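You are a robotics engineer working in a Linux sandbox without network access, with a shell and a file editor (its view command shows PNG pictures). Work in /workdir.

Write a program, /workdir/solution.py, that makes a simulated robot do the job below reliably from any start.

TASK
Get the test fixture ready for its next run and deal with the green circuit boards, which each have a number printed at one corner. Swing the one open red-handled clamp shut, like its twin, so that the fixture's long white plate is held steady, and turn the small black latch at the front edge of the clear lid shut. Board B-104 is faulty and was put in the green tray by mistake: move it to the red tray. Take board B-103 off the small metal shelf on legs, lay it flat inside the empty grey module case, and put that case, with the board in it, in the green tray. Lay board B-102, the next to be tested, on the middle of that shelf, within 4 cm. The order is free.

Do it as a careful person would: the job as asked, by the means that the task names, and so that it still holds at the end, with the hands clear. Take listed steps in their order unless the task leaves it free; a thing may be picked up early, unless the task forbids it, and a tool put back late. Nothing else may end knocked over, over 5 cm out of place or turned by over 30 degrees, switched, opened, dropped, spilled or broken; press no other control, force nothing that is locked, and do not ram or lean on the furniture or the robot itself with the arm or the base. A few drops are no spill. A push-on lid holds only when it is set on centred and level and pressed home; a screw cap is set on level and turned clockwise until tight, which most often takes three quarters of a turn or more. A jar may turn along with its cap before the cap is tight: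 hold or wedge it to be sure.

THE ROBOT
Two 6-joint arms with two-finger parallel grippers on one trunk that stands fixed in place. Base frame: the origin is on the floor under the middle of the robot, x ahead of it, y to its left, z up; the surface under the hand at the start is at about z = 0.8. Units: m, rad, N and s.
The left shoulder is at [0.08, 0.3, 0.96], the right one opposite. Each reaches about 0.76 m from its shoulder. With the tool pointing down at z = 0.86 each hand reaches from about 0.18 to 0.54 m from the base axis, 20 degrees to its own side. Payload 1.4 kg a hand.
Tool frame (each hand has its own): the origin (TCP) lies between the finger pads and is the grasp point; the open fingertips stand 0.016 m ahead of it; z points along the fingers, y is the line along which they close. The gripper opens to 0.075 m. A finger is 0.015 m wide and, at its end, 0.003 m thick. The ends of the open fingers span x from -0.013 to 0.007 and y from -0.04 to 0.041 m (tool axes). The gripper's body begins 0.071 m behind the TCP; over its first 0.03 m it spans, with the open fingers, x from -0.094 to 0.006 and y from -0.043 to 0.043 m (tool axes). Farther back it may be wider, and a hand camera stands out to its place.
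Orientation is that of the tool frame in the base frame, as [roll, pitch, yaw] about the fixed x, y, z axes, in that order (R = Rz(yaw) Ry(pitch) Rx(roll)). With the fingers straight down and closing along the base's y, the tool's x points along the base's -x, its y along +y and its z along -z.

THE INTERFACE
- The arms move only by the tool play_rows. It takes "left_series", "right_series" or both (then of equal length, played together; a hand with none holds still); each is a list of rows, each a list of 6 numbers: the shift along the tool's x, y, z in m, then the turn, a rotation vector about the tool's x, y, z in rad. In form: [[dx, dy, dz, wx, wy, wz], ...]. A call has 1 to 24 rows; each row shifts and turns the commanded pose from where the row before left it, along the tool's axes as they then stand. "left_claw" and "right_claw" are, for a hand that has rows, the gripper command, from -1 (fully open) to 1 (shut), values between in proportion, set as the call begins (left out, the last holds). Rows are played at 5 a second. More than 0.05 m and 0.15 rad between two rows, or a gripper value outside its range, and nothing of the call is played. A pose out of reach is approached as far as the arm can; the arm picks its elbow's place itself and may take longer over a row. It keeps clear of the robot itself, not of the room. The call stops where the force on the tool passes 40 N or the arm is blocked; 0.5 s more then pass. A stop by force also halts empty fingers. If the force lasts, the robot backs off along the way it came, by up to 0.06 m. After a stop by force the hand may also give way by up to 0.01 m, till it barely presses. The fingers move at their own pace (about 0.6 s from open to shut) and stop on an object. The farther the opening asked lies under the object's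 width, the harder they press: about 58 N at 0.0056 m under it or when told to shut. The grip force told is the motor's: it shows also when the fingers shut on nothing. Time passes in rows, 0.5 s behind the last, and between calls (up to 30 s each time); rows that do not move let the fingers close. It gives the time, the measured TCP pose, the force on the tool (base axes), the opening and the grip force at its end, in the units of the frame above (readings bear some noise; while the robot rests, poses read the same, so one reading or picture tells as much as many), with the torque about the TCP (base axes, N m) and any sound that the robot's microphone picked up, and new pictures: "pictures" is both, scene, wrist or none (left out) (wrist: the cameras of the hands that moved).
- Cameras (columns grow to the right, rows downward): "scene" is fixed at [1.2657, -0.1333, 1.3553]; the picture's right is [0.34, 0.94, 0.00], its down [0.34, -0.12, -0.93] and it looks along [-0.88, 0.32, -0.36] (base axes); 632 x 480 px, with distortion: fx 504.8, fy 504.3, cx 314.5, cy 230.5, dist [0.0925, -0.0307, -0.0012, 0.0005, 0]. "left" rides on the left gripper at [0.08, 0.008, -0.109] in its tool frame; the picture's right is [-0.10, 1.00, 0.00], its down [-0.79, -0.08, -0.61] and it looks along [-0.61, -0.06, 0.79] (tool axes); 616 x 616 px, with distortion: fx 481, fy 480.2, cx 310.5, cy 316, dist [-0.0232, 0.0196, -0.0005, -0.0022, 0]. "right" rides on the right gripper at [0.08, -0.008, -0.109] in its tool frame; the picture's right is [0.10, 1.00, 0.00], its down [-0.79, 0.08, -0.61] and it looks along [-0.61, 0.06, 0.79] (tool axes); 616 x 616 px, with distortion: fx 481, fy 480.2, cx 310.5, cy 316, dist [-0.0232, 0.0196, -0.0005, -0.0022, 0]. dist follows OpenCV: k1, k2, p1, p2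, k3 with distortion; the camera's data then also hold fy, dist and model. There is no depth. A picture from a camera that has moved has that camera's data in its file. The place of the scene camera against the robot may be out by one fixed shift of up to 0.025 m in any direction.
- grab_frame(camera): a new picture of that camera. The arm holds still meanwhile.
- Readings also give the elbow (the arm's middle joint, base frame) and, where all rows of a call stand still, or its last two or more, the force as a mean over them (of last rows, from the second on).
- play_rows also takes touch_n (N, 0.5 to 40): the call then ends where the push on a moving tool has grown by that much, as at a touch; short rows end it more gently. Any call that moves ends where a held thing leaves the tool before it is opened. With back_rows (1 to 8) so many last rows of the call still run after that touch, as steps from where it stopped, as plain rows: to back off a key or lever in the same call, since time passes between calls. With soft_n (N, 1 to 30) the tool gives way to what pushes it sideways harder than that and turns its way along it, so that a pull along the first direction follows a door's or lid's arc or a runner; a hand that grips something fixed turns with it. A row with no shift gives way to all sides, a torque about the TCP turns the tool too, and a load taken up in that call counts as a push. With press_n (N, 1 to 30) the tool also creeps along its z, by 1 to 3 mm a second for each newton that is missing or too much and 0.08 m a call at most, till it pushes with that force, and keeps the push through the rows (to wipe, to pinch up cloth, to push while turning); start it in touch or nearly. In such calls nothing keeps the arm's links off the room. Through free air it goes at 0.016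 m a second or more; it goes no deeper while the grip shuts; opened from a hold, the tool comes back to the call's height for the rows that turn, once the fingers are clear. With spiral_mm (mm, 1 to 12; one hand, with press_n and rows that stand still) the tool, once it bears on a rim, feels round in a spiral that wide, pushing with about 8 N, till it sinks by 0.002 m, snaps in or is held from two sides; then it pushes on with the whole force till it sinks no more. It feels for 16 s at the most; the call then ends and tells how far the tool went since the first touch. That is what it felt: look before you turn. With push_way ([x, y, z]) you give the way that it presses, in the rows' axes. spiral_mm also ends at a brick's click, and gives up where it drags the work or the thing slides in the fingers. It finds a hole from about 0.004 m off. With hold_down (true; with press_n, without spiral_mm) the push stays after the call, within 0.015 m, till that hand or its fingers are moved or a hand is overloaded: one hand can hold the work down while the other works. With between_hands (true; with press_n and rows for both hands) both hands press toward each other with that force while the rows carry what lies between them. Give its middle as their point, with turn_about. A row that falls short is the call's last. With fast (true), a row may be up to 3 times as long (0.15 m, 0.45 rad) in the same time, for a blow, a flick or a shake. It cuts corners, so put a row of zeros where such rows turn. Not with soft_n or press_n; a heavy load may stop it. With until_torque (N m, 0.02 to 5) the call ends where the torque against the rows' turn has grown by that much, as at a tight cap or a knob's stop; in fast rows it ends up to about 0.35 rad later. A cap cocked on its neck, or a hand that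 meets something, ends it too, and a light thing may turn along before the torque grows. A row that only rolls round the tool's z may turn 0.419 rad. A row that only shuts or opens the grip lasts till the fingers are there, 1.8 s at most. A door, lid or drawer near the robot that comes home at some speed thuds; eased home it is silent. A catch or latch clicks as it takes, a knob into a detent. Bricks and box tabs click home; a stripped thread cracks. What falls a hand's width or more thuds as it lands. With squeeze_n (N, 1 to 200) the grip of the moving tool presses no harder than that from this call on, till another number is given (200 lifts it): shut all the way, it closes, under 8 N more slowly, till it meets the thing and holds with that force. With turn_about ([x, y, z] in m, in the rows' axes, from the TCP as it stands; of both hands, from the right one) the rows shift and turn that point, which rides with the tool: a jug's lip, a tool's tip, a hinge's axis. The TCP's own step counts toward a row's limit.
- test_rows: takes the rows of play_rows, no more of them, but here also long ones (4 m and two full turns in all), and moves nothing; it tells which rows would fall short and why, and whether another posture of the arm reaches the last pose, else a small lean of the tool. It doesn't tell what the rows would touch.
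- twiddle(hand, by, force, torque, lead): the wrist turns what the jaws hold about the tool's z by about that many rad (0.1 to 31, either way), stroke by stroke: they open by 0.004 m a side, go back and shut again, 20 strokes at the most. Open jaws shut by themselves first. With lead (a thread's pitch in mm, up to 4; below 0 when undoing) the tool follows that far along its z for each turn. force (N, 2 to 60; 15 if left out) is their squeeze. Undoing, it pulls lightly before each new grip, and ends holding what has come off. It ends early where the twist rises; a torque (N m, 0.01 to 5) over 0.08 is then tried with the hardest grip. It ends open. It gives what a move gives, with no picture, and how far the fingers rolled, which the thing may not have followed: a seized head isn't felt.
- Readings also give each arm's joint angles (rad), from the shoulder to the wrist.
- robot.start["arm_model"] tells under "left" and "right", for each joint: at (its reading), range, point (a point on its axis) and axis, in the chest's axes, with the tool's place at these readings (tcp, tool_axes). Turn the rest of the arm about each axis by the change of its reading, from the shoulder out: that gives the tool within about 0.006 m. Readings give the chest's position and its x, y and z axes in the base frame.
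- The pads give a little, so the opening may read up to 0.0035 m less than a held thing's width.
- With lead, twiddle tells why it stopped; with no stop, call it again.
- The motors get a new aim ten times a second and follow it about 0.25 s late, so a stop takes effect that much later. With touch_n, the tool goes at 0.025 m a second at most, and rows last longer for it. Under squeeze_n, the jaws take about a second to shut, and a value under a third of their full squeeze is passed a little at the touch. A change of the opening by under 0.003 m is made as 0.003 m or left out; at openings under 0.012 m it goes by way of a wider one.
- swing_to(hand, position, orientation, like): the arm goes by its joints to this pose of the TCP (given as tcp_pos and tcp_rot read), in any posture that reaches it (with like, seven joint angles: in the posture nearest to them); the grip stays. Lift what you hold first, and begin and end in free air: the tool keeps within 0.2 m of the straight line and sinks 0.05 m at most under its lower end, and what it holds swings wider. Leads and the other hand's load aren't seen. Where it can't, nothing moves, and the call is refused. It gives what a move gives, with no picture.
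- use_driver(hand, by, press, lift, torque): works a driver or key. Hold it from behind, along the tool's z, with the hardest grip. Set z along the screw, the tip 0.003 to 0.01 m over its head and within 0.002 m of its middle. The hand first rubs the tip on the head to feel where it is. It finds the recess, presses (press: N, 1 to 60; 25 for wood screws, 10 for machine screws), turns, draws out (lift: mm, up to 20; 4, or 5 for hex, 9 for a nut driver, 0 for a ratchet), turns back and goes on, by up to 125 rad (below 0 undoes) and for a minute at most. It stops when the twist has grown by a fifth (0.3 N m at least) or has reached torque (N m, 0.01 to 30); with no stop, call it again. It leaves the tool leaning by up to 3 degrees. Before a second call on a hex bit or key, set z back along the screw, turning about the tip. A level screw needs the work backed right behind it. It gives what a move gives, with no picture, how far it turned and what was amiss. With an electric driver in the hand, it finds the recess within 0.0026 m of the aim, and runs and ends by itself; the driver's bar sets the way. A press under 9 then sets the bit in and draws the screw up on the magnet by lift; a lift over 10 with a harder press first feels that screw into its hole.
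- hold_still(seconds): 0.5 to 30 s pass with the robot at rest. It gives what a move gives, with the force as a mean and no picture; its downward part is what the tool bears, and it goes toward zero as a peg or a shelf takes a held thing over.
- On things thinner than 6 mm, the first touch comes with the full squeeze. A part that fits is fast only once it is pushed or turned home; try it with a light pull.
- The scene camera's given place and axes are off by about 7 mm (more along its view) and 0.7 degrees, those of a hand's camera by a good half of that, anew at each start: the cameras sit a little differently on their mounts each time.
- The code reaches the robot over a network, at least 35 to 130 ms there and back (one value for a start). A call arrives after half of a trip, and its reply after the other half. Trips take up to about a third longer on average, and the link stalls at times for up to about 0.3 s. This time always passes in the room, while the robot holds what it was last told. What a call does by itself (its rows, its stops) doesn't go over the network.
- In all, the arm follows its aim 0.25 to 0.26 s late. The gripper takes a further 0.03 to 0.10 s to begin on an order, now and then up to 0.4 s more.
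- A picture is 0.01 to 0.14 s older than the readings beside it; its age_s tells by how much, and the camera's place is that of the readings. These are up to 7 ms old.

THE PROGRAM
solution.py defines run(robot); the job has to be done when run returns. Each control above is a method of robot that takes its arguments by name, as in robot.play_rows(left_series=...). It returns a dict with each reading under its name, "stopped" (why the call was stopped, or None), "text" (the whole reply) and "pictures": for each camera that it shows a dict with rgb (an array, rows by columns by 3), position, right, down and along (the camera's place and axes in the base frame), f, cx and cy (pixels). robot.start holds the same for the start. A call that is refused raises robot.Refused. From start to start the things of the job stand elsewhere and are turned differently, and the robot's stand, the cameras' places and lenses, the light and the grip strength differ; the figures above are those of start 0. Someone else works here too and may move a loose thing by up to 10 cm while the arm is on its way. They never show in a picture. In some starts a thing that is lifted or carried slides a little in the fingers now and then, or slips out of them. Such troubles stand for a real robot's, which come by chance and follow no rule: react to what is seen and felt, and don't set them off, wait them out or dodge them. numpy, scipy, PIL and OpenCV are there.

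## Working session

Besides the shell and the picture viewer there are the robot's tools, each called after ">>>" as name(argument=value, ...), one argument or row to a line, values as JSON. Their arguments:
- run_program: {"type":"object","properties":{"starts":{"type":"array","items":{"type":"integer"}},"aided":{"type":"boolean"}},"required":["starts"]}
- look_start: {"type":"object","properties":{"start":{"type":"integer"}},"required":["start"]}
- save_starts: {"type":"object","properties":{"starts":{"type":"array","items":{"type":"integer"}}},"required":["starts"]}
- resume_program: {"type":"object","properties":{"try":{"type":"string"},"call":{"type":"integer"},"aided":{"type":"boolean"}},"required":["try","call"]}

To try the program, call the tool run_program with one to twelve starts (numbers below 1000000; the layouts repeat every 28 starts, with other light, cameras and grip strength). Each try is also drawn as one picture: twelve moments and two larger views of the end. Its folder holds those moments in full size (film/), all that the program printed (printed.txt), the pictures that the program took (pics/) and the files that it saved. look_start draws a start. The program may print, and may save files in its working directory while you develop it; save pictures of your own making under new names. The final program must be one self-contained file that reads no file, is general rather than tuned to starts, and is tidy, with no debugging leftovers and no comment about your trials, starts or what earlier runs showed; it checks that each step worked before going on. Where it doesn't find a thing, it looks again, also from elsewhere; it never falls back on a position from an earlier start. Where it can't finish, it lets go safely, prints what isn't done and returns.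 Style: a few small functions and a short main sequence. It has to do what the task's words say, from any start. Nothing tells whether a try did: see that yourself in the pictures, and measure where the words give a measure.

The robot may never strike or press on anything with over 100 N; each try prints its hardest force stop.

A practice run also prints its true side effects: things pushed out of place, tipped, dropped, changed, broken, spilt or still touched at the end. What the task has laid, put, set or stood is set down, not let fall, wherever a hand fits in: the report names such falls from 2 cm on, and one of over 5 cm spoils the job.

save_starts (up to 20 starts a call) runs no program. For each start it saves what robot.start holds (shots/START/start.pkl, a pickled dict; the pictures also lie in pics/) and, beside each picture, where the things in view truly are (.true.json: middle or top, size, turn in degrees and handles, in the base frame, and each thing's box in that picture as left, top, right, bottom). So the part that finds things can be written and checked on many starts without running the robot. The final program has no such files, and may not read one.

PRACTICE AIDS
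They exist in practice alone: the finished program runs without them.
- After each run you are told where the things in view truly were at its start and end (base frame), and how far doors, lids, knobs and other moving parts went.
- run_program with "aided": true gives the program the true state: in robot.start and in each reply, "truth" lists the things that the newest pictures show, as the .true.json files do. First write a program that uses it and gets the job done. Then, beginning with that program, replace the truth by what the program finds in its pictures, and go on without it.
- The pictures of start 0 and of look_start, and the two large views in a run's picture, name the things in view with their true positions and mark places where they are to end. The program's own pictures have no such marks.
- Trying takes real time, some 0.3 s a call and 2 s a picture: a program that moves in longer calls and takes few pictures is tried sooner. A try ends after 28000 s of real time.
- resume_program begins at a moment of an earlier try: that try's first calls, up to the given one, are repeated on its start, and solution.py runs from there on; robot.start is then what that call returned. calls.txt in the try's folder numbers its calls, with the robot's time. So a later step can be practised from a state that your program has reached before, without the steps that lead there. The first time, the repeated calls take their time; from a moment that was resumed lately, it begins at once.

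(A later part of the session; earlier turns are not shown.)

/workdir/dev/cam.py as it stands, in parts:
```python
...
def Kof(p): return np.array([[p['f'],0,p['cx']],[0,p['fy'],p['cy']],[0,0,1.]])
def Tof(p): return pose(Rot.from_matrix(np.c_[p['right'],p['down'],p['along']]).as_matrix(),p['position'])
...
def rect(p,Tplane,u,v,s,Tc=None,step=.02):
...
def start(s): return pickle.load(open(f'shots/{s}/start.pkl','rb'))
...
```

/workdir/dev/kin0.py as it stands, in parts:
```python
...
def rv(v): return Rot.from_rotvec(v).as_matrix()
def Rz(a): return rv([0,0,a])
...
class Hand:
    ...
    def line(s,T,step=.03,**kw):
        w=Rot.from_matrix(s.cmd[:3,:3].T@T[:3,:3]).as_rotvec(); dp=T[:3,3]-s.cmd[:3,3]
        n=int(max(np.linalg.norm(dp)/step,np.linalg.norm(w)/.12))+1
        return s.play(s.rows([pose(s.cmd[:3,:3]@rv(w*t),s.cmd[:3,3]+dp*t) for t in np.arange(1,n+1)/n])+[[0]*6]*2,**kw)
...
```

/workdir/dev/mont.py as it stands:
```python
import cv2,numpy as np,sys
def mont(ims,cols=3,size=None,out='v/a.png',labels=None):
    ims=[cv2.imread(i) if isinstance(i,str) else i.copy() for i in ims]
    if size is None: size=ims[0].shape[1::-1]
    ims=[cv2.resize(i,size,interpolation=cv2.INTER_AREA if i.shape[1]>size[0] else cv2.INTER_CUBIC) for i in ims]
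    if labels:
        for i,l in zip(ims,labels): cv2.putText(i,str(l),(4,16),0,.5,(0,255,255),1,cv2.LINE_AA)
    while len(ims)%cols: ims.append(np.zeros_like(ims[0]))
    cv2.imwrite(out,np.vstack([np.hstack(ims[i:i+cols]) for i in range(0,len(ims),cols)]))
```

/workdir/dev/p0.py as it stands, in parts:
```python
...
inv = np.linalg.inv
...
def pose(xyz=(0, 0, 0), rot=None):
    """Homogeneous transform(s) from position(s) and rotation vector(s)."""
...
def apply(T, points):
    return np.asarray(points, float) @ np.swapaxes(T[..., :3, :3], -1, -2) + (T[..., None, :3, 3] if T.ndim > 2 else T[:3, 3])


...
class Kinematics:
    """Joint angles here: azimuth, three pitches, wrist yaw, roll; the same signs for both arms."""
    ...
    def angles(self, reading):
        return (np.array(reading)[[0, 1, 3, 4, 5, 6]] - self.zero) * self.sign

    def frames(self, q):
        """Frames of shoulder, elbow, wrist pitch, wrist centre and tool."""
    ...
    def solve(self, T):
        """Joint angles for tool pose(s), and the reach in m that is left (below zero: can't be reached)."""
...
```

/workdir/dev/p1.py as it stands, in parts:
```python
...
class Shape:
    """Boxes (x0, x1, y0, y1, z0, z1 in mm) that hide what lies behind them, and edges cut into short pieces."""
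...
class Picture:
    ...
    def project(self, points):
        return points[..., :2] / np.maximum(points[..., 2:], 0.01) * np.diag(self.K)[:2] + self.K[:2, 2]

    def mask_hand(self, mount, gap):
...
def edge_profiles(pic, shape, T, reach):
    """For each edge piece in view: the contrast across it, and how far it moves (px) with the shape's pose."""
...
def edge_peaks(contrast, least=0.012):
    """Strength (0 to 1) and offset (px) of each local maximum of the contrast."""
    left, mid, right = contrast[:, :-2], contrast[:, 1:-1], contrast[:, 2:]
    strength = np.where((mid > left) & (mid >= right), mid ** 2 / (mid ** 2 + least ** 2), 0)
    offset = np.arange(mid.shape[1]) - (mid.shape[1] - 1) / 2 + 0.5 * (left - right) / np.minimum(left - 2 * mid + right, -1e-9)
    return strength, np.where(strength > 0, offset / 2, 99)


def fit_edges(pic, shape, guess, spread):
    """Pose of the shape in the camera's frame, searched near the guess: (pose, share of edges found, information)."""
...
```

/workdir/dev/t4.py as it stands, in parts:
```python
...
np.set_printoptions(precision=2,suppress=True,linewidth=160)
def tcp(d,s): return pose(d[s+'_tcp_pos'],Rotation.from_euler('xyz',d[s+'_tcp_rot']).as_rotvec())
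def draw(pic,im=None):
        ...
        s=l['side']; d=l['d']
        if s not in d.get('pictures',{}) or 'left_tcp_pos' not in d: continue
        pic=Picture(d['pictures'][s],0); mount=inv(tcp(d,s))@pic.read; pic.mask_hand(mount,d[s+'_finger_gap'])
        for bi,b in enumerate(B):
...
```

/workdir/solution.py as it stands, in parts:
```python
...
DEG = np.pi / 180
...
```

View /workdir/v/a.png

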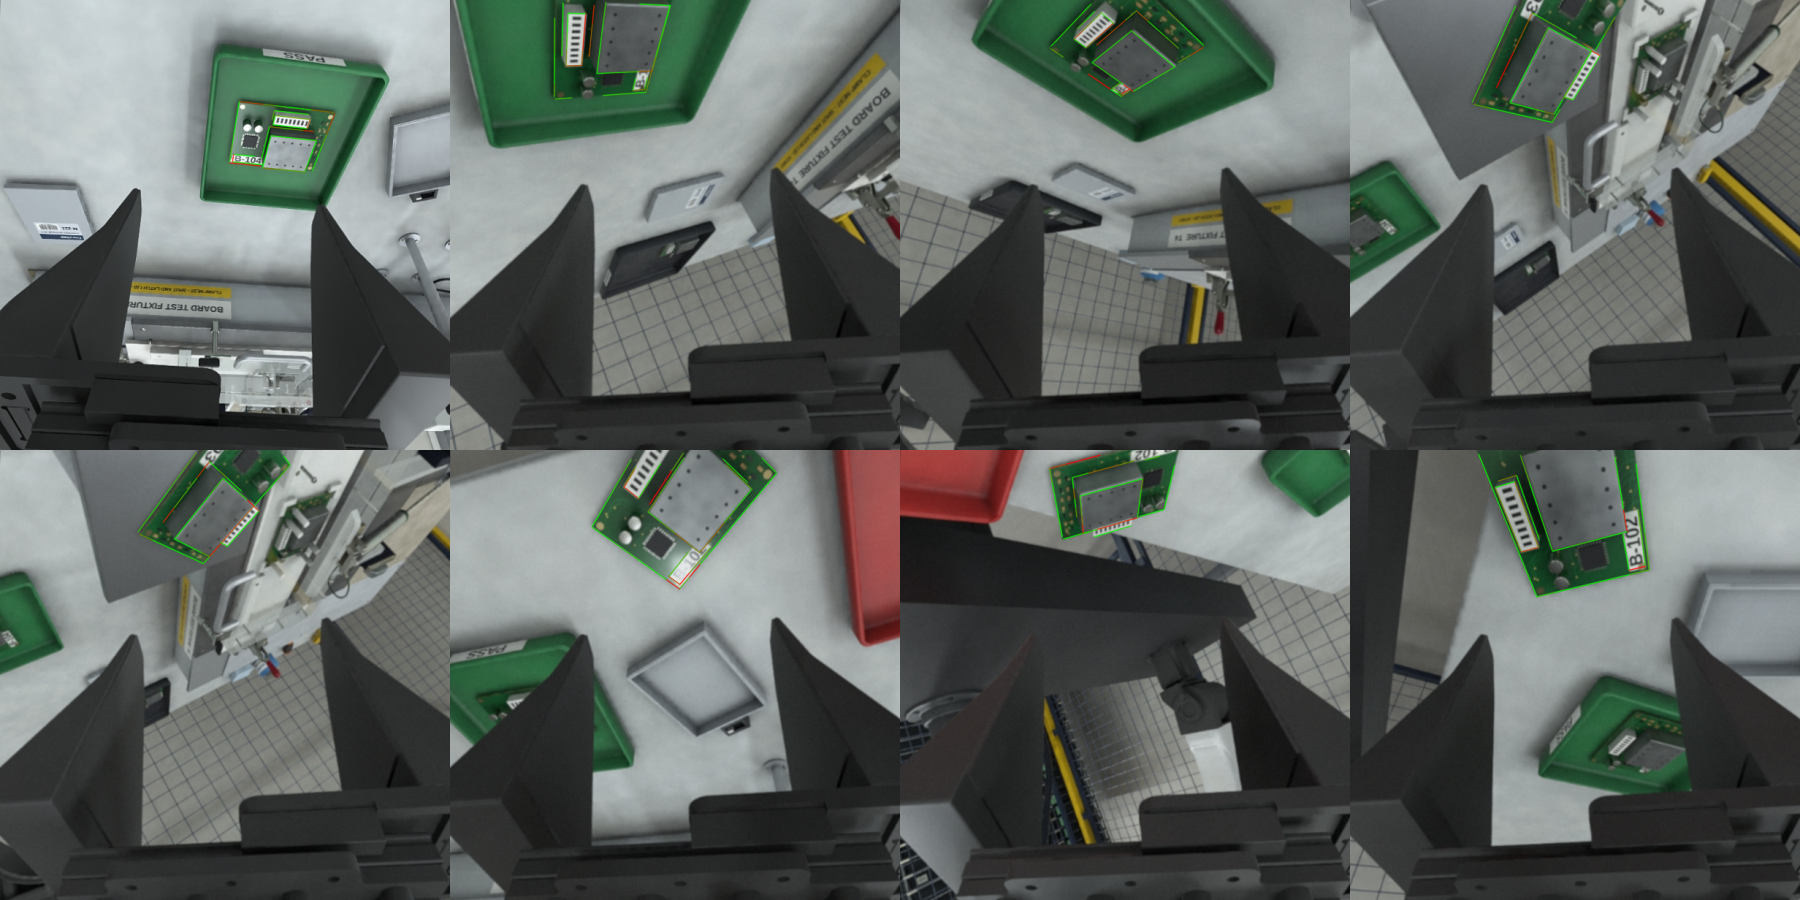

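```bash
cd /workdir; cat > dev/dims.py <<'E'
import sys,json,pickle,time; sys.path.insert(0,'dev')
from p1 import *
def refine_dims(make,theta,obs,free=None,iters=3,prior=3.,pose_prior=(.01,.05)):
    "obs: list of [pic,T]; linearised bundle adjustment over shape dimensions (mm)"
    theta=np.array(theta,float); n=len(theta)
    for it in range(iters):
        S=make(theta); dS=[(make(theta+1e-3*e).ends.mean(1)-S.ends.mean(1))/1e-3 for e in np.eye(n)]
        H=np.eye(n)/prior**2; g=np.zeros(n); rs=[]; sc=[]
        for o in obs:
            pic=o[0]; T,s,info=fit_edges(pic,S,o[1],[.0015]*3+[.008]*3); o[1]=T; o[2:]=[s,info]; sc.append(s)
            if info is None: continue
            c,J=edge_profiles(pic,S,T,4); st,off=edge_peaks(c); w=st*np.exp(-.5*(off/1.3)**2); off=off[np.arange(len(J)),w.argmax(1)]; w=w.max(1)
            a,b=pic.dbg; A0=pic.project(apply(T,S.ends[:,0])); B0=pic.project(apply(T,S.ends[:,1]))
            idx=[np.argmin(np.abs(A0-x).sum(1)+np.abs(B0-y).sum(1)) for x,y in zip(a,b)]
            A=np.array([(J[:,:3]*d[idx]).sum(1) for d in dS]).T; W=w/.25
            M=np.diag(W)-(W[:,None]*J)@np.linalg.solve(J.T@(W[:,None]*J)+np.diag(np.repeat(pose_prior,3)**-2.),J.T*W)
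            H+=A.T@M@A; g+=A.T@M@off; rs.append(np.sqrt((w*off**2).sum()/w.sum()))
        theta+=np.linalg.solve(H,g); print(theta.round(2),'rms',np.mean(rs).round(3),'score',np.mean(sc).round(3))
    return theta
def tcp(d,s): return pose(d[s+'_tcp_pos'],Rotation.from_euler('xyz',d[s+'_tcp_rot']).as_rotvec())
def getpic(l):
    s=l['side']; d=l['d']; pic=Picture(d['pictures'][s],0); pic.mask_hand(inv(tcp(d,s))@pic.read,d[s+'_finger_gap']); pic.rgb=pic.rgb.astype(np.uint8); return pic
E
cat > dev/t6.py <<'E'
from dims import *
np.set_printoptions(precision=2,suppress=True,linewidth=200)
def make(t):
    e,th,cx0,cx1,cy0,cy1,cz,kx0,kx1,ky0,ky1,kz,lx0,lx1,ly0,ly1,lz=t
    pcb=(-47,47,-36-e,36+e); can=(cx0,cx1,cy0,cy1); con=(kx0,kx1,ky0,ky1)
    return Shape([(*pcb,0,th),(*can,th,cz),(*con,th,kz),(-29,-21,12,20,2,11),(-40,-32,12,20,2,11)],[(*pcb,0,1),(*pcb,th,-1),(*can,cz),(*can,th),(*con,kz),(*con,th),(lx0,lx1,ly0,ly1,lz)],piece=12.6)
obs=[];DD={}
for run,st in (('004_start11',11),('004_start12',12),('003_start0',0)):
    log=pickle.load(open(f'runs/{run}/log.pkl','rb')); DD[st]=[o for o in pickle.load(open(f'dev/cal{st}.pkl','rb')) if o['score']>.57]
    for o in DD[st]: o['o']=[getpic(log[o['i']]),o['T']]; obs.append(o['o'])
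refine_dims(make,[0,2,-13,33,-26,14,17.7,-12,22,22,32,11,-44,-10,-34,-24,2],obs,iters=4)
for st,D in DD.items():
    for o in D: _,o['T'],o['score'],o['info']=o.pop('o')
    pickle.dump(D,open(f'dev/cal{st}.pkl','wb'))
E
cd /workdir; PYTHONPATH=dev python3 dev/t6.py
cat > dev/t5.py <<'E'
import sys,json,pickle,time; sys.path.insert(0,'dev')
from p1 import *
np.set_printoptions(precision=2,suppress=True,linewidth=160)
def grav(k,q):
    def U(q):
        s,e,p,w,t=k.frames(q)
        return 9.81*(1.47*(s@[0,0,.13,1])[2]+.98*(e@[0,0,.13,1])[2]+.47*(p@[0,0,.05,1])[2]+.4*w[2,3]+.7*(t@[-.04,0,-.09,1])[2])
    return np.array([(U(q+1e-4*e)-U(q))/1e-4 for e in np.eye(6)])
def six_(T): return np.c_[T[:,:3,3],Rotation.from_matrix(T[:,:3,:3]).as_rotvec()]
names=['offs','mount','grav','lag','gain','base','signg','sin2','cos2','tool']
S=np.array([[.03]*6,[.004]*3+[.01]*3,[.01]*6,[.01]*6,[.02]*6,[.008]*3+[.02]*3,[.01]*6,[.01]*6,[.01]*6,[1e-5]*3+[.03]*3]); N=len(S)*6
data=[]
for st in (11,12):
  D=pickle.load(open(f'dev/cal{st}.pkl','rb')); d0=pickle.load(open(f'shots/{st}/start.pkl','rb'))
  for side in('left','right'):
    k=Kinematics(d0,side); O=[o for o in D if o['side']==side and o['score']>.6]
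    for o in O:
        o['qq']=k.solve(o['tcp'])[0]; o['g']=grav(k,o['qq']); o['L']=np.linalg.cholesky(inv(inv(o['info'])+np.diag([3e-4]*3+[.002]*3)**2)).T
        o['e']=k.solve(o['cmd'])[0]-o['qq']
    data.append((k,{n:np.array([o[n] for o in O]) for n in O[0]}))
for use in ([0,1],[0,1,5],[0,1,5,9],[0,1,5,9,2],[0,1,5,9,3],[0,1,5,9,4],[0,1,5,9,6],[0,1,5,9,7,8],[0,1,5,9,2,3],[0,1,5,9,2,3,7,8],range(10)):
    m=np.zeros((len(S),1)); m[list(use)]=1; print([names[u] for u in use],end=' '); E=[]; P=[]
    for k,o in data:
        def raw(x):
            p=x[:N].reshape(-1,6)*S*m; b=(x[N:].reshape(3,3)*[.0004,.0004,.005])[o['b']]; q=o['qq']
            q=q+p[0]-p[2]*o['g']+p[3]*np.tanh(o['e']/.003)+p[4]*(q-[0,.6,1.5,.8,0,0])-p[6]*np.tanh(o['g']/.1)+p[7]*np.sin(2*q)+p[8]*np.cos(2*q)
            C=pose(p[5,:3],p[5,3:])@k.frames(q)[-1]@pose(p[9,:3],p[9,3:])@o['mount']@pose(p[1,:3],p[1,3:])
            return six_(inv(o['T'])@inv(C)@o['B']@pose(b*[1,1,0],b[:,::-1][:,[1,2,0]]*[0,0,1]))
        f=lambda x:np.r_[np.einsum('nij,nj->ni',o['L'],raw(x)).ravel(),x]
        r=least_squares(f,np.zeros(N+9)); r=least_squares(f,r.x,loss='soft_l1',f_scale=3,max_nfev=30); E.append(raw(r.x)); P.append(r.x[:N].reshape(-1,6)*S*m); print('%.0f'%r.cost,end=' ')
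    print('mad',1.48*np.median(np.abs(np.vstack(E)),0)*([1000]*3+[57.3]*3))
for u,n in enumerate(names): print(n,*[p[u]*(([1000]*3+[57.3]*3) if u in(1,5) else 57.3) for p in P])
E
python3 dev/t5.py
```

```text
['offs', 'mount'] 479 561 898 629 mad [1.11 1.18 2.85 0.75 0.75 0.33]
['offs', 'mount', 'base'] 327 269 561 348 mad [1.25 1.03 1.08 0.5  0.54 0.33]
['offs', 'mount', 'base', 'tool'] 327 269 560 347 mad [1.26 1.04 1.08 0.51 0.54 0.33]
['offs', 'mount', 'base', 'tool', 'grav'] 301 236 544 304 mad [1.17 1.03 1.16 0.56 0.51 0.32]
['offs', 'mount', 'base', 'tool', 'lag'] 271 203 521 303 mad [1.13 0.81 1.2  0.62 0.55 0.26]
['offs', 'mount', 'base', 'tool', 'gain'] 294 236 537 314 mad [1.19 1.05 1.06 0.52 0.58 0.3 ]
['offs', 'mount', 'base', 'tool', 'signg'] 308 240 524 325 mad [1.13 0.89 1.19 0.6  0.57 0.31]
['offs', 'mount', 'base', 'tool', 'sin2', 'cos2'] 285 228 504 301 mad [1.23 1.01 1.13 0.54 0.59 0.27]
['offs', 'mount', 'base', 'tool', 'grav', 'lag'] 258 175 506 269 mad [1.1  0.79 1.14 0.56 0.48 0.31]
['offs', 'mount', 'base', 'tool', 'grav', 'lag', 'sin2', 'cos2'] 213 155 463 249 mad [0.9  0.62 1.   0.48 0.53 0.29]
['offs', 'mount', 'grav', 'lag', 'gain', 'base', 'signg', 'sin2', 'cos2', 'tool'] 206 145 451 242 mad [0.86 0.67 0.85 0.49 0.52 0.25]
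offs [ 0.08  2.67 -0.8  -3.57  1.46  0.86] [-1.42  0.06  1.33 -2.28 -2.77 -1.22] [ 1.46 -0.67 -0.53  4.1  -0.4  -0.18] [-1.95  2.84 -0.55  2.66 -0.48 -1.68]
mount [ 0.74  7.33 -1.99 -0.31  0.    0.08] [-2.1  -2.08 -3.39  0.15 -0.1  -0.14] [-0.4   4.67 -9.1  -0.2   0.06 -0.01] [-1.95 -2.2   4.5  -0.02 -0.07 -0.1 ]
grav [-0.   -0.28  0.5   0.74 -0.28 -0.06] [ 0.    0.18 -0.32  0.82  0.14 -0.09] [-0.    0.23 -0.04 -0.62  0.1  -0.  ] [ 0.   -0.02 -0.16  1.25  0.26  0.03]
lag [-0.42  0.01 -0.07 -0.01 -0.4   0.04] [-0.2  -0.04 -0.07 -0.06 -0.12 -0.19] [-0.15  0.    0.08  0.13  0.07 -0.01] [-0.15 -0.01  0.02  0.06 -0.01  0.03]
gain [-0.69  1.03  0.4   0.95  0.32  0.24] [ 0.27 -0.04  0.33 -0.37  0.92  0.15] [ 1.39 -1.04  0.51  0.32 -0.42  0.14] [ 0.94  0.43  0.07  0.7  -1.18  0.07]
base [ 6.15 10.82  4.09  0.71 -0.83 -0.39] [10.09 -8.24 -1.4  -0.32 -1.32  0.22] [ 30.15   7.16 -10.11   0.09  -1.07  -1.28] [25.8   5.55  4.96  0.42 -1.59  1.3 ]
signg [ 0.    0.27 -0.09 -0.28  0.31 -0.67] [-0.    0.01  0.14  0.04  0.15 -1.08] [ 0.   -0.07 -0.06  0.6  -0.04 -0.01] [ 0.    0.28 -0.06  0.14 -0.01  0.29]
sin2 [ 0.11  1.11 -0.07  0.16 -0.12 -0.15] [ 0.19 -0.42 -0.08 -0.52 -0.31 -0.16] [-0.48 -0.3   0.08  0.34  0.29  0.02] [-0.31 -0.27 -0.08  0.1  -0.16 -0.16]
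cos2 [ 0.2   0.04  0.16 -0.46 -0.88  0.11] [ 0.07  0.01 -0.17 -0.03 -0.26  0.08] [-0.99 -0.13  0.08 -0.13  0.86  0.18] [ 0.61 -0.05 -0.12  0.4   0.15 -0.09]
tool [-0.   -0.   -0.    0.3   0.16  0.83] [ 0.   -0.   -0.   -0.17  0.29 -0.9 ] [ 0.    0.   -0.   -0.19 -0.45 -0.25] [-0.   -0.    0.    0.24 -0.59 -1.38]Traceback (most recent call last):
  File "/workdir/dev/t6.py", line 1, in <module>
    from dims import *
  File "/workdir/dev/dims.py", line 2, in <module>
    from p1 import *
  File "/workdir/dev/p1.py", line 1, in <module>
    from p0 import *
  File "/workdir/dev/p0.py", line 1, in <module>
    import cv2
ModuleNotFoundError: No module named 'cv2'
```

```bash
cd /workdir; python3 dev/t6.py;  python3 dev/t5.py | head -11
```

```text
[ -0.     1.98 -12.9   32.95 -25.91  13.95  17.45 -12.2   22.08  21.86  32.2   10.73 -44.41 -10.   -34.13 -24.23   2.16] rms 0.553 score 0.716
[ -0.01   1.98 -12.87  32.9  -25.85  13.93  17.27 -12.29  22.11  21.84  32.26  10.59 -44.6  -10.   -34.16 -24.26   2.18] rms 0.494 score 0.757
[ -0.02   2.05 -12.85  32.89 -25.83  13.91  17.19 -12.34  22.15  21.83  32.29  10.51 -44.7  -10.   -34.18 -24.26   2.25] rms 0.477 score 0.768
[  0.01   2.21 -12.88  32.89 -25.83  13.96  17.17 -12.37  22.21  21.88  32.36  10.49 -44.77 -10.   -34.23 -24.29   2.33] rms 0.463 score 0.778
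['offs', 'mount'] 426 533 691 463 mad [0.88 1.12 2.4  0.66 0.6  0.28]
['offs', 'mount', 'base'] 269 207 365 217 mad [1.06 0.94 1.05 0.52 0.4  0.24]
['offs', 'mount', 'base', 'tool'] 269 206 365 216 mad [1.06 0.94 1.05 0.52 0.4  0.24]
['offs', 'mount', 'base', 'tool', 'grav'] 231 168 342 184 mad [0.87 1.03 0.82 0.44 0.34 0.21]
['offs', 'mount', 'base', 'tool', 'lag'] 203 145 324 170 mad [0.88 0.58 0.98 0.57 0.34 0.19]
['offs', 'mount', 'base', 'tool', 'gain'] 231 171 335 186 mad [0.81 0.91 0.87 0.48 0.4  0.21]
['offs', 'mount', 'base', 'tool', 'signg'] 244 176 339 197 mad [0.85 0.77 0.87 0.54 0.39 0.21]
['offs', 'mount', 'base', 'tool', 'sin2', 'cos2'] 217 163 326 176 mad [0.81 0.92 0.88 0.51 0.37 0.21]
['offs', 'mount', 'base', 'tool', 'grav', 'lag'] 187 117 304 149 mad [0.82 0.59 0.94 0.43 0.32 0.16]
['offs', 'mount', 'base', 'tool', 'grav', 'lag', 'sin2', 'cos2'] 143 107 273 135 mad [0.62 0.54 0.67 0.37 0.3  0.18]
['offs', 'mount', 'grav', 'lag', 'gain', 'base', 'signg', 'sin2', 'cos2', 'tool'] 138 101 270 129 mad [0.6  0.58 0.63 0.32 0.33 0.16]
```

```bash
cd /workdir; cat > dev/t7.py <<'E'
from dims import *
from mont import mont
np.set_printoptions(precision=1,suppress=True,linewidth=200)
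for st in (11,12):
  log=pickle.load(open(f'runs/004_start{st}/log.pkl','rb')); d0=pickle.load(open(f'shots/{st}/start.pkl','rb'))
  for s in ('left','right'):
    k=Kinematics(d0,s); L=[l for l in log if l['side']==s]
    qc=np.array([k.solve(l['cmd'])[0] for l in L]); qm=np.array([k.solve(tcp(l['d'],s))[0] for l in L])
    e=(qc-qm)*1000; cal=np.array([l['tag']=='cal' for l in L])
    print(st,s,'lag mrad mean',e[cal].mean(0),'sd',e[cal].std(0),'max',np.abs(e[cal]).max(0))
    if st==11 and s=='left':
        for i,l in enumerate(L):
            if l['tag']=='step' and i%1==0: print('  dcmd',(qc[i]-qc[i-1])*1000,'dq',(qm[i]-qm[i-1])*1000,'lag',e[i],'err',1000*(tcp(l['d'],s)-l['cmd'])[:3,3])
ims=[]
for st in (0,1,2,3):
    d=pickle.load(open(f'shots/{st}/start.pkl','rb'))
    for s in('left','right'):
        pic=Picture(d['pictures'][s],0); m=inv(tcp(d,s))@pic.read
        for y in(-.0375,.0375):
            uv=pic.project(apply(inv(m),[0,y,.016])); u,v=uv.round().astype(int)
            c=cv2.resize(pic.rgb[v-35:v+45,u-35:u+35,::-1],None,fx=3,fy=3,interpolation=cv2.INTER_CUBIC); c=(255*np.clip(c/255,0,1)**.6).astype(np.uint8)
            for x in(-.006,.006):
                a,b=((pic.project(apply(inv(m),[[x,y,.016],[x,y,-.01]]))-[u-35,v-35]+.5)*3).astype(int); cv2.line(c,tuple(a),tuple(b),(0,0,255),1)
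            ims.append(c)
mont(ims,cols=8)
E
python3 dev/t7.py
```

```text
11 left lag mrad mean [-6.9  1.2  2.7 -9.6 -1.4 -0.9] sd [ 7.  15.6 13.9 10.8 14.6  7. ] max [24.2 41.5 33.4 35.7 47.  17.9]
  dcmd [ -0.   11.2 -10.1  -1.2  -0.   -0. ] dq [-0.4  0.7 -0.7 -0.1 -0.1 -0.4] lag [ -9.5 -11.5  17.6 -11.7   0.3  -7.8] err [1.4 2.7 1.8]
  dcmd [ -0.   11.2 -10.2  -1.   -0.   -0. ] dq [-1.4  8.9 -4.4  0.6  0.1  0.8] lag [ -8.1  -9.1  11.9 -13.3   0.2  -8.6] err [-0.3  2.4  0.9]
  dcmd [ -0.   11.3 -10.4  -0.9  -0.   -0. ] dq [ 0.7  9.3 -4.5 -1.7  0.1  0.5] lag [ -8.8  -7.1   6.  -12.5   0.1  -9.1] err [-1.4  2.6 -0.1]
  dcmd [ -0.   11.3 -10.5  -0.8  -0.   -0. ] dq [ -1.6  12.2 -12.7   0.5  -0.3  -1.6] lag [ -7.2  -8.    8.2 -13.7   0.4  -7.5] err [-1.2  2.2  0.2]
  dcmd [ -0.   11.3 -10.7  -0.6  -0.   -0. ] dq [  0.3  10.7 -11.4   0.7   0.    0.3] lag [ -7.5  -7.5   9.  -15.    0.3  -7.8] err [-1.4  2.3  0.5]
  dcmd [  0.  -11.3  10.7   0.6   0.    0. ] dq [ 0.7 -0.4  0.4  0.   0.1  0.7] lag [ -8.2 -18.4  19.3 -14.4   0.2  -8.5] err [1.5 2.5 0.5]
  dcmd [  0.  -11.3  10.5   0.8   0.    0. ] dq [ 0.8 -6.7  6.   0.7  0.1  0.8] lag [ -9.  -23.   23.8 -14.4   0.1  -9.3] err [2.7 2.7 0.6]
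  dcmd [  0.  -11.3  10.4   0.9   0.    0. ] dq [ -1.  -12.5  12.2   0.3  -0.2  -1. ] lag [ -8.  -21.7  22.  -13.8   0.2  -8.3] err [2.4 2.4 0.5]
  dcmd [  0.  -11.2  10.2   1.    0.    0. ] dq [ 0.4 -9.9  6.  -0.   0.1  0.6] lag [ -8.5 -23.1  26.2 -12.7   0.1  -8.9] err [3.6 2.5 1.3]
  dcmd [  0.  -11.2  10.1   1.2   0.    0. ] dq [ -0.7 -11.5  12.2  -0.7  -0.1  -0.7] lag [ -7.8 -22.8  24.1 -10.8   0.2  -8.3] err [3.6 2.3 0.9]
  dcmd [11.8  0.1 -0.1  0.   2.  11.6] dq [ 8.  -0.6 -1.5  3.  -0.7  7.9] lag [ -4.  -22.2  25.5 -13.8   3.   -4.5] err [3.1 1.7 1.4]
  dcmd [11.8  0.2 -0.2  0.   2.  11.6] dq [ 8.6 -0.1  1.7 -1.6  1.1  6.3] lag [ -0.8 -21.9  23.6 -12.2   4.    0.7] err [3.1 0.9 1. ]
  dcmd [11.8  0.3 -0.3  0.   2.  11.6] dq [12.4 -0.7  0.2  0.5  2.  12.2] lag [ -1.4 -20.8  23.1 -12.7   4.    0.1] err [2.8 1.1 1.1]
  dcmd [11.8  0.5 -0.4  0.   2.  11.6] dq [12.2  0.4  0.5 -0.9 -0.  12. ] lag [ -1.8 -20.7  22.2 -11.7   6.   -0.3] err [2.8 1.6 0.9]
  dcmd [11.8  0.6 -0.6  0.   2.  11.6] dq [11.7 -0.3 -0.5  1.   3.9 11.6] lag [ -1.8 -19.8  22.1 -12.7   4.2  -0.3] err [2.5 1.3 1.1]
  dcmd [-11.8  -0.6   0.6  -0.   -2.  -11.6] dq [-4.4 -0.8  1.5 -0.7 -0.2 -1.2] lag [ -9.2 -19.6  21.2 -12.    2.3 -10.7] err [2.4 3.2 0.9]
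  dcmd [-11.8  -0.5   0.4  -0.   -2.  -11.6] dq [-10.7   0.7  -1.5   0.8   0.2 -10.6] lag [-10.2 -20.8  23.1 -12.8   0.  -11.7] err [2.7 3.1 1.1]
  dcmd [-11.8  -0.3   0.3  -0.   -2.  -11.6] dq [-9.8 -0.   0.   0.   0.6 -9.7] lag [-12.2 -21.2  23.4 -12.9  -2.6 -13.7] err [2.8 3.2 1.1]
  dcmd [-11.8  -0.2   0.2  -0.   -2.  -11.6] dq [-9.6 -0.7  0.6  0.  -1.6 -9.5] lag [-14.4 -20.7  23.  -12.9  -3.1 -15.8] err [2.7 3.7 1.1]
  dcmd [-11.8  -0.1   0.1  -0.   -2.  -11.6] dq [-12.1  -0.7   1.   -0.4  -1.  -11.9] lag [-14.1 -20.1  22.  -12.5  -4.1 -15.4] err [2.6 3.4 1. ]
  dcmd [  0.    2.  -13.8  11.9   0.    0. ] dq [-1.2  0.9 -1.5  7.6 -0.3 -1.1] lag [-12.9 -19.    9.7  -8.2  -3.9 -14.3] err [ 1.1  3.1 -1.8]
  dcmd [  0.    2.1 -14.   11.9   0.    0. ] dq [ 0.5 -1.1 -7.9  7.   2.1  0.5] lag [-13.4 -15.8   3.6  -3.4  -6.  -14.9] err [ 0.9  2.9 -2.6]
  dcmd [  0.    2.2 -14.1  11.9   0.    0. ] dq [ -1.2   2.1 -16.5  14.3  -0.2  -1.1] lag [-12.3 -15.7   5.9  -5.8  -5.8 -13.7] err [ 0.8  2.6 -2. ]
  dcmd [  0.    2.4 -14.3  11.9   0.    0. ] dq [  0.4  -2.  -14.1  11.    0.1   0.4] lag [-12.7 -11.4   5.8  -4.9  -5.9 -14.1] err [ 0.7  2.7 -1.1]
  dcmd [  0.    2.5 -14.4  11.9   0.    0. ] dq [  1.7   0.5 -15.5  13.    0.1   0.6] lag [-14.4  -9.4   6.8  -6.   -6.1 -14.8] err [ 0.5  3.1 -0.4]
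  dcmd [  0.   -2.5  14.4 -11.9   0.    0. ] dq [-0.8 -0.4  2.4 -2.  -0.1 -0.8] lag [-13.6 -11.5  18.8 -16.   -5.9 -14. ] err [0.5 2.9 2.1]
  dcmd [  0.   -2.4  14.3 -11.9   0.    0. ] dq [-1.7  1.8  5.7 -5.5 -0.1 -0.6] lag [-11.9 -15.6  27.4 -22.4  -5.8 -13.4] err [0.9 2.5 3.3]
  dcmd [  0.   -2.2  14.1 -11.9   0.    0. ] dq [  0.8  -2.   21.7 -17.7  -0.1  -0.2] lag [-12.8 -15.9  19.9 -16.6  -5.7 -13.2] err [0.9 2.7 1.4]
  dcmd [  0.   -2.1  14.  -11.9   0.    0. ] dq [  0.8  -0.5  13.  -11.5  -0.1  -0.3] lag [-13.6 -17.4  20.8 -16.9  -5.7 -12.8] err [1.1 2.9 1.3]
  dcmd [  0.   -2.   13.8 -11.9   0.    0. ] dq [ -1.3   0.1  12.4 -10.5   0.1   0.9] lag [-12.3 -19.5  22.2 -18.3  -5.8 -13.7] err [1.2 2.6 1.2]
11 right lag mrad mean [ 0.6  5.  -7.6  0.7  0.3 -1.3] sd [3.9 9.  8.6 7.1 7.7 6.4] max [ 6.4 20.  23.5 15.9 14.  11.9]
12 left lag mrad mean [ -0.9  25.1 -33.4   5.    0.2  19.5] sd [11.3 17.5 33.6 21.  11.4 11.7] max [ 33.5  65.7 105.8  43.4  28.   40.2]
12 right lag mrad mean [ 1.1 -0.4  3.  -2.2  0.1 -2.8] sd [3.4 7.2 6.9 5.3 6.3 5.6] max [ 6.7 12.9 17.1 11.9 11.3 10.1]
```

View /workdir/v/a.png

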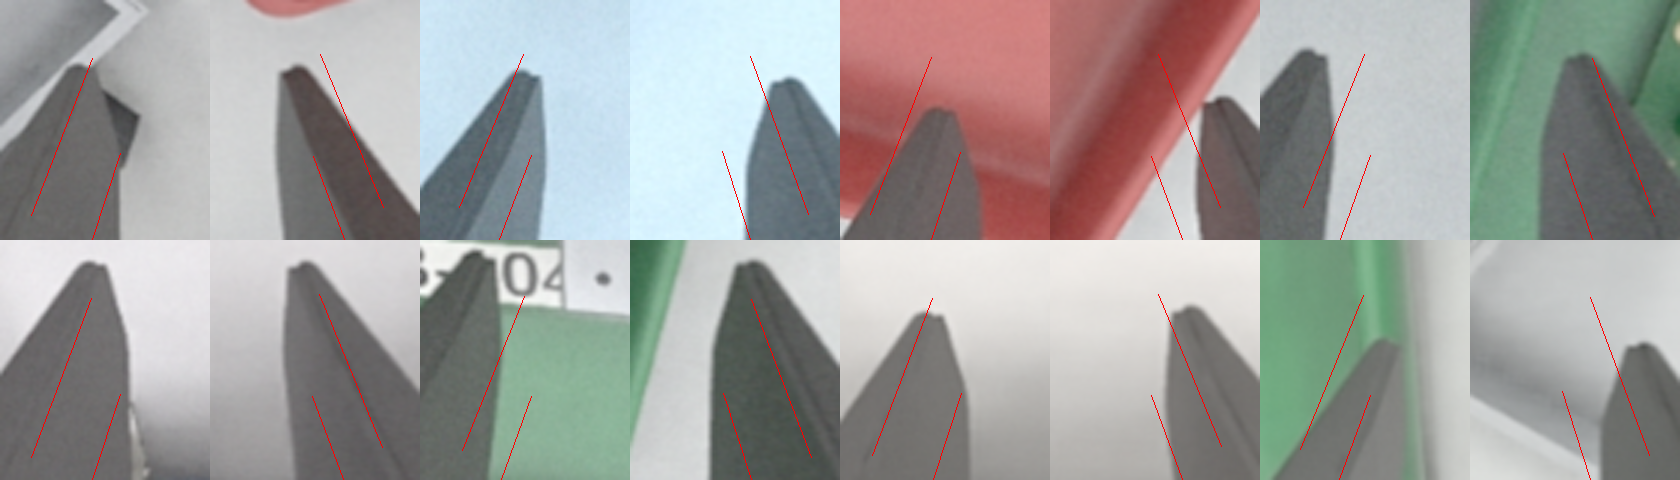

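```bash
cd /workdir; cat > dev/t8.py <<'E'
from dims import *
np.set_printoptions(precision=0,suppress=True,linewidth=200)
st=12; s='left'
log=pickle.load(open(f'runs/004_start{st}/log.pkl','rb')); d0=pickle.load(open(f'shots/{st}/start.pkl','rb'))
k=Kinematics(d0,s); L=[l for l in log if l['side']==s and l['tag']!='step']
for l in L[:14]:
    qc,m=k.solve(l['cmd']); qm=k.solve(tcp(l['d'],s))[0]
    print((qc-qm)*1000,'qc',qc/DEG,round(m,3),(k.angles(l['d'][s+'_joint angles'])-qm)*1000,[x for x in l['d']['text'].split('\n') if not x.startswith(('left_','right_','time','chest','left joints'))])
E
python3 dev/t8.py | cut -c1-330
```

```text
[ 0. -4. -9.  7.  3. -1.] qc [  0.  -6. 100.  76.   0.   0.] 0.021 [0. 1. 1. 1. 1. 3.] []
[-0. 12. -7. -4. -1.  0.] qc [-58.  42.  69.  26.  -2.  -2.] 0.059 [ 1. -1.  2.  0.  1.  0.] []
[-11.  -0.  -9. -26.  12.  -9.] qc [-66.  47.  45.  56. -19. -15.] 0.019 [ 1. -2.  3. -1.  0.  1.] []
[ -3.  26.  -6. -13.  15.  27.] qc [-65.  53.  44.  49. -13.  13.] 0.018 [ 1. -1.  1. -0. -1. -1.] []
[  6.   3. -24.  13.  13.  27.] qc [-51.  38.  72.  29.  17.  19.] 0.066 [ 0.  1. -1.  2. -2. -1.] ['the left forearm leant on something, up to 5 N']
[  7.  41. -58.  43.  12.  32.] qc [-46.  43.  63.  39.  30.  35.] 0.046 [-1. -0.  0. -0. -2. -1.] []
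[ -0.  -3. -15.  10.   8.  21.] qc [-52.  35.  69.  38.   7. -16.] 0.059 [-0. -0.  2. -3. -1. -0.] []
[ -4.  29. -24. -12.  -3.  32.] qc [-60.  50.  61.  27. -11. -12.] 0.043 [ 0. -2.  2. -2.  1.  1.] []
[-10.  35. -79.  24.  -2.   6.] qc [-24.  33.  46.  64.  -5. -48.] 0.02 [ 0.  2. -5.  3.  2.  0.] []
[ -8.  46. -72.  30.   1.  20.] qc [-23.  34.  55.  61.  26.  92.] 0.032 [-0.  2. -5.  3. -0. -0.] []
[ -7.  41. -88.  37.  -7.  12.] qc [-18.  26.  48.  72.  24.  71.] 0.022 [-0.  3. -4.  2.  1. -0.] []
[-16.  35. -52.   4. -13.  11.] qc [-32.  26.  44.  70. -11. -13.] 0.018 [ 1. -1. -0. -1.  2.  1.] []
[ -8.  50. -61.   9.   0.  22.] qc [-29.  28.  54.  56.  -7.  -7.] 0.031 [ 0.  1. -3.  0.  1. -0.] []
[ -13.   66. -106.   43.   -5.    2.] qc [-11.  35.  38.  72.  21. -39.] 0.012 [ 1. -2.  2. -1.  0.  1.] []
```

```bash
cd /workdir; cat > dev/t9.py <<'E'
from cam import *
import json
from scipy.optimize import least_squares
def scene(s):
    d=start(s); p=d['pictures']['scene']; th=json.load(open(f'shots/{s}/pics/000_scene.true.json'))['things']
    sh=[t for t in th if t['name']=='pick-off shelf'][0]['top']; K=Kof(p); T0=Tof(p); obs=[]
    for t in th:
        if 'box' in t and 'size' in t and 0<t['box'][0] and t['box'][2]<630 and t['box'][3]<478 and t['name'] in('pass tray','reject tray','grey case cover','module cover','programming plug','circuit board'):
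            c=np.array([[x,y,z] for x in(-.5,.5) for y in(-.5,.5) for z in((-.5,.5) if t['name']!='circuit board' else (-.5,-.4))])*t['size']@Rz(np.radians(t['yaw'])).T+t['centre']; obs.append((c,t['box']))
    def f(x):
        T=inv(T0@pose(rv(x[3:]),x[:3])); r=[]
        for c,b in obs:
            u=cv2.projectPoints(c,cv2.Rodrigues(T[:3,:3])[0],T[:3,3],K,np.array(p['dist']))[0][:,0]+.5; r+=[*(u.min(0)-b[:2]),*(u.max(0)-b[2:])]
        return np.r_[r,x[:3]/.02,x[3:]/.02]
    r=least_squares(f,np.zeros(6),loss='soft_l1'); return p,T0@pose(rv(r.x[3:]),r.x[:3]),np.array(sh)
if __name__=='__main__':
    p,T,sh=scene(26); a=rect(p,pose(p=(sh[0],sh[1],.89)),(-.25,.35),(-.55,.55),1000,T,.05)
    p,T,sh=scene(25); b=rect(p,pose(p=(sh[0],sh[1],.89)),(-.25,.35),(-.55,.55),1000,T,.05)
    p,T,sh=scene(15); XZ=np.array([[1,0,0],[0,0,-1],[0,1,0]])
    c=rect(p,pose(XZ,(sh[0],sh[1]+.12,0)),(-.1,.3),(.75,1.08),1650,T,.02)
    p,T,sh=scene(13); YZ=np.array([[0,0,1],[1,0,0],[0,1,0]])
    e=rect(p,pose(YZ,(sh[0]+.19,sh[1],0)),(.02,.22),(.86,1.026),3300,T,.02)
    W=np.zeros((1102,1870,3),np.uint8)
    for im,x,y in((a,0,0),(b,602,0),(c,1205,0),(e,1205,550)): W[y:y+im.shape[0],x:x+im.shape[1]]=im
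    cv2.imwrite('v/a.png',W)
E
python3 dev/t9.py
```

```text
(no output)
```

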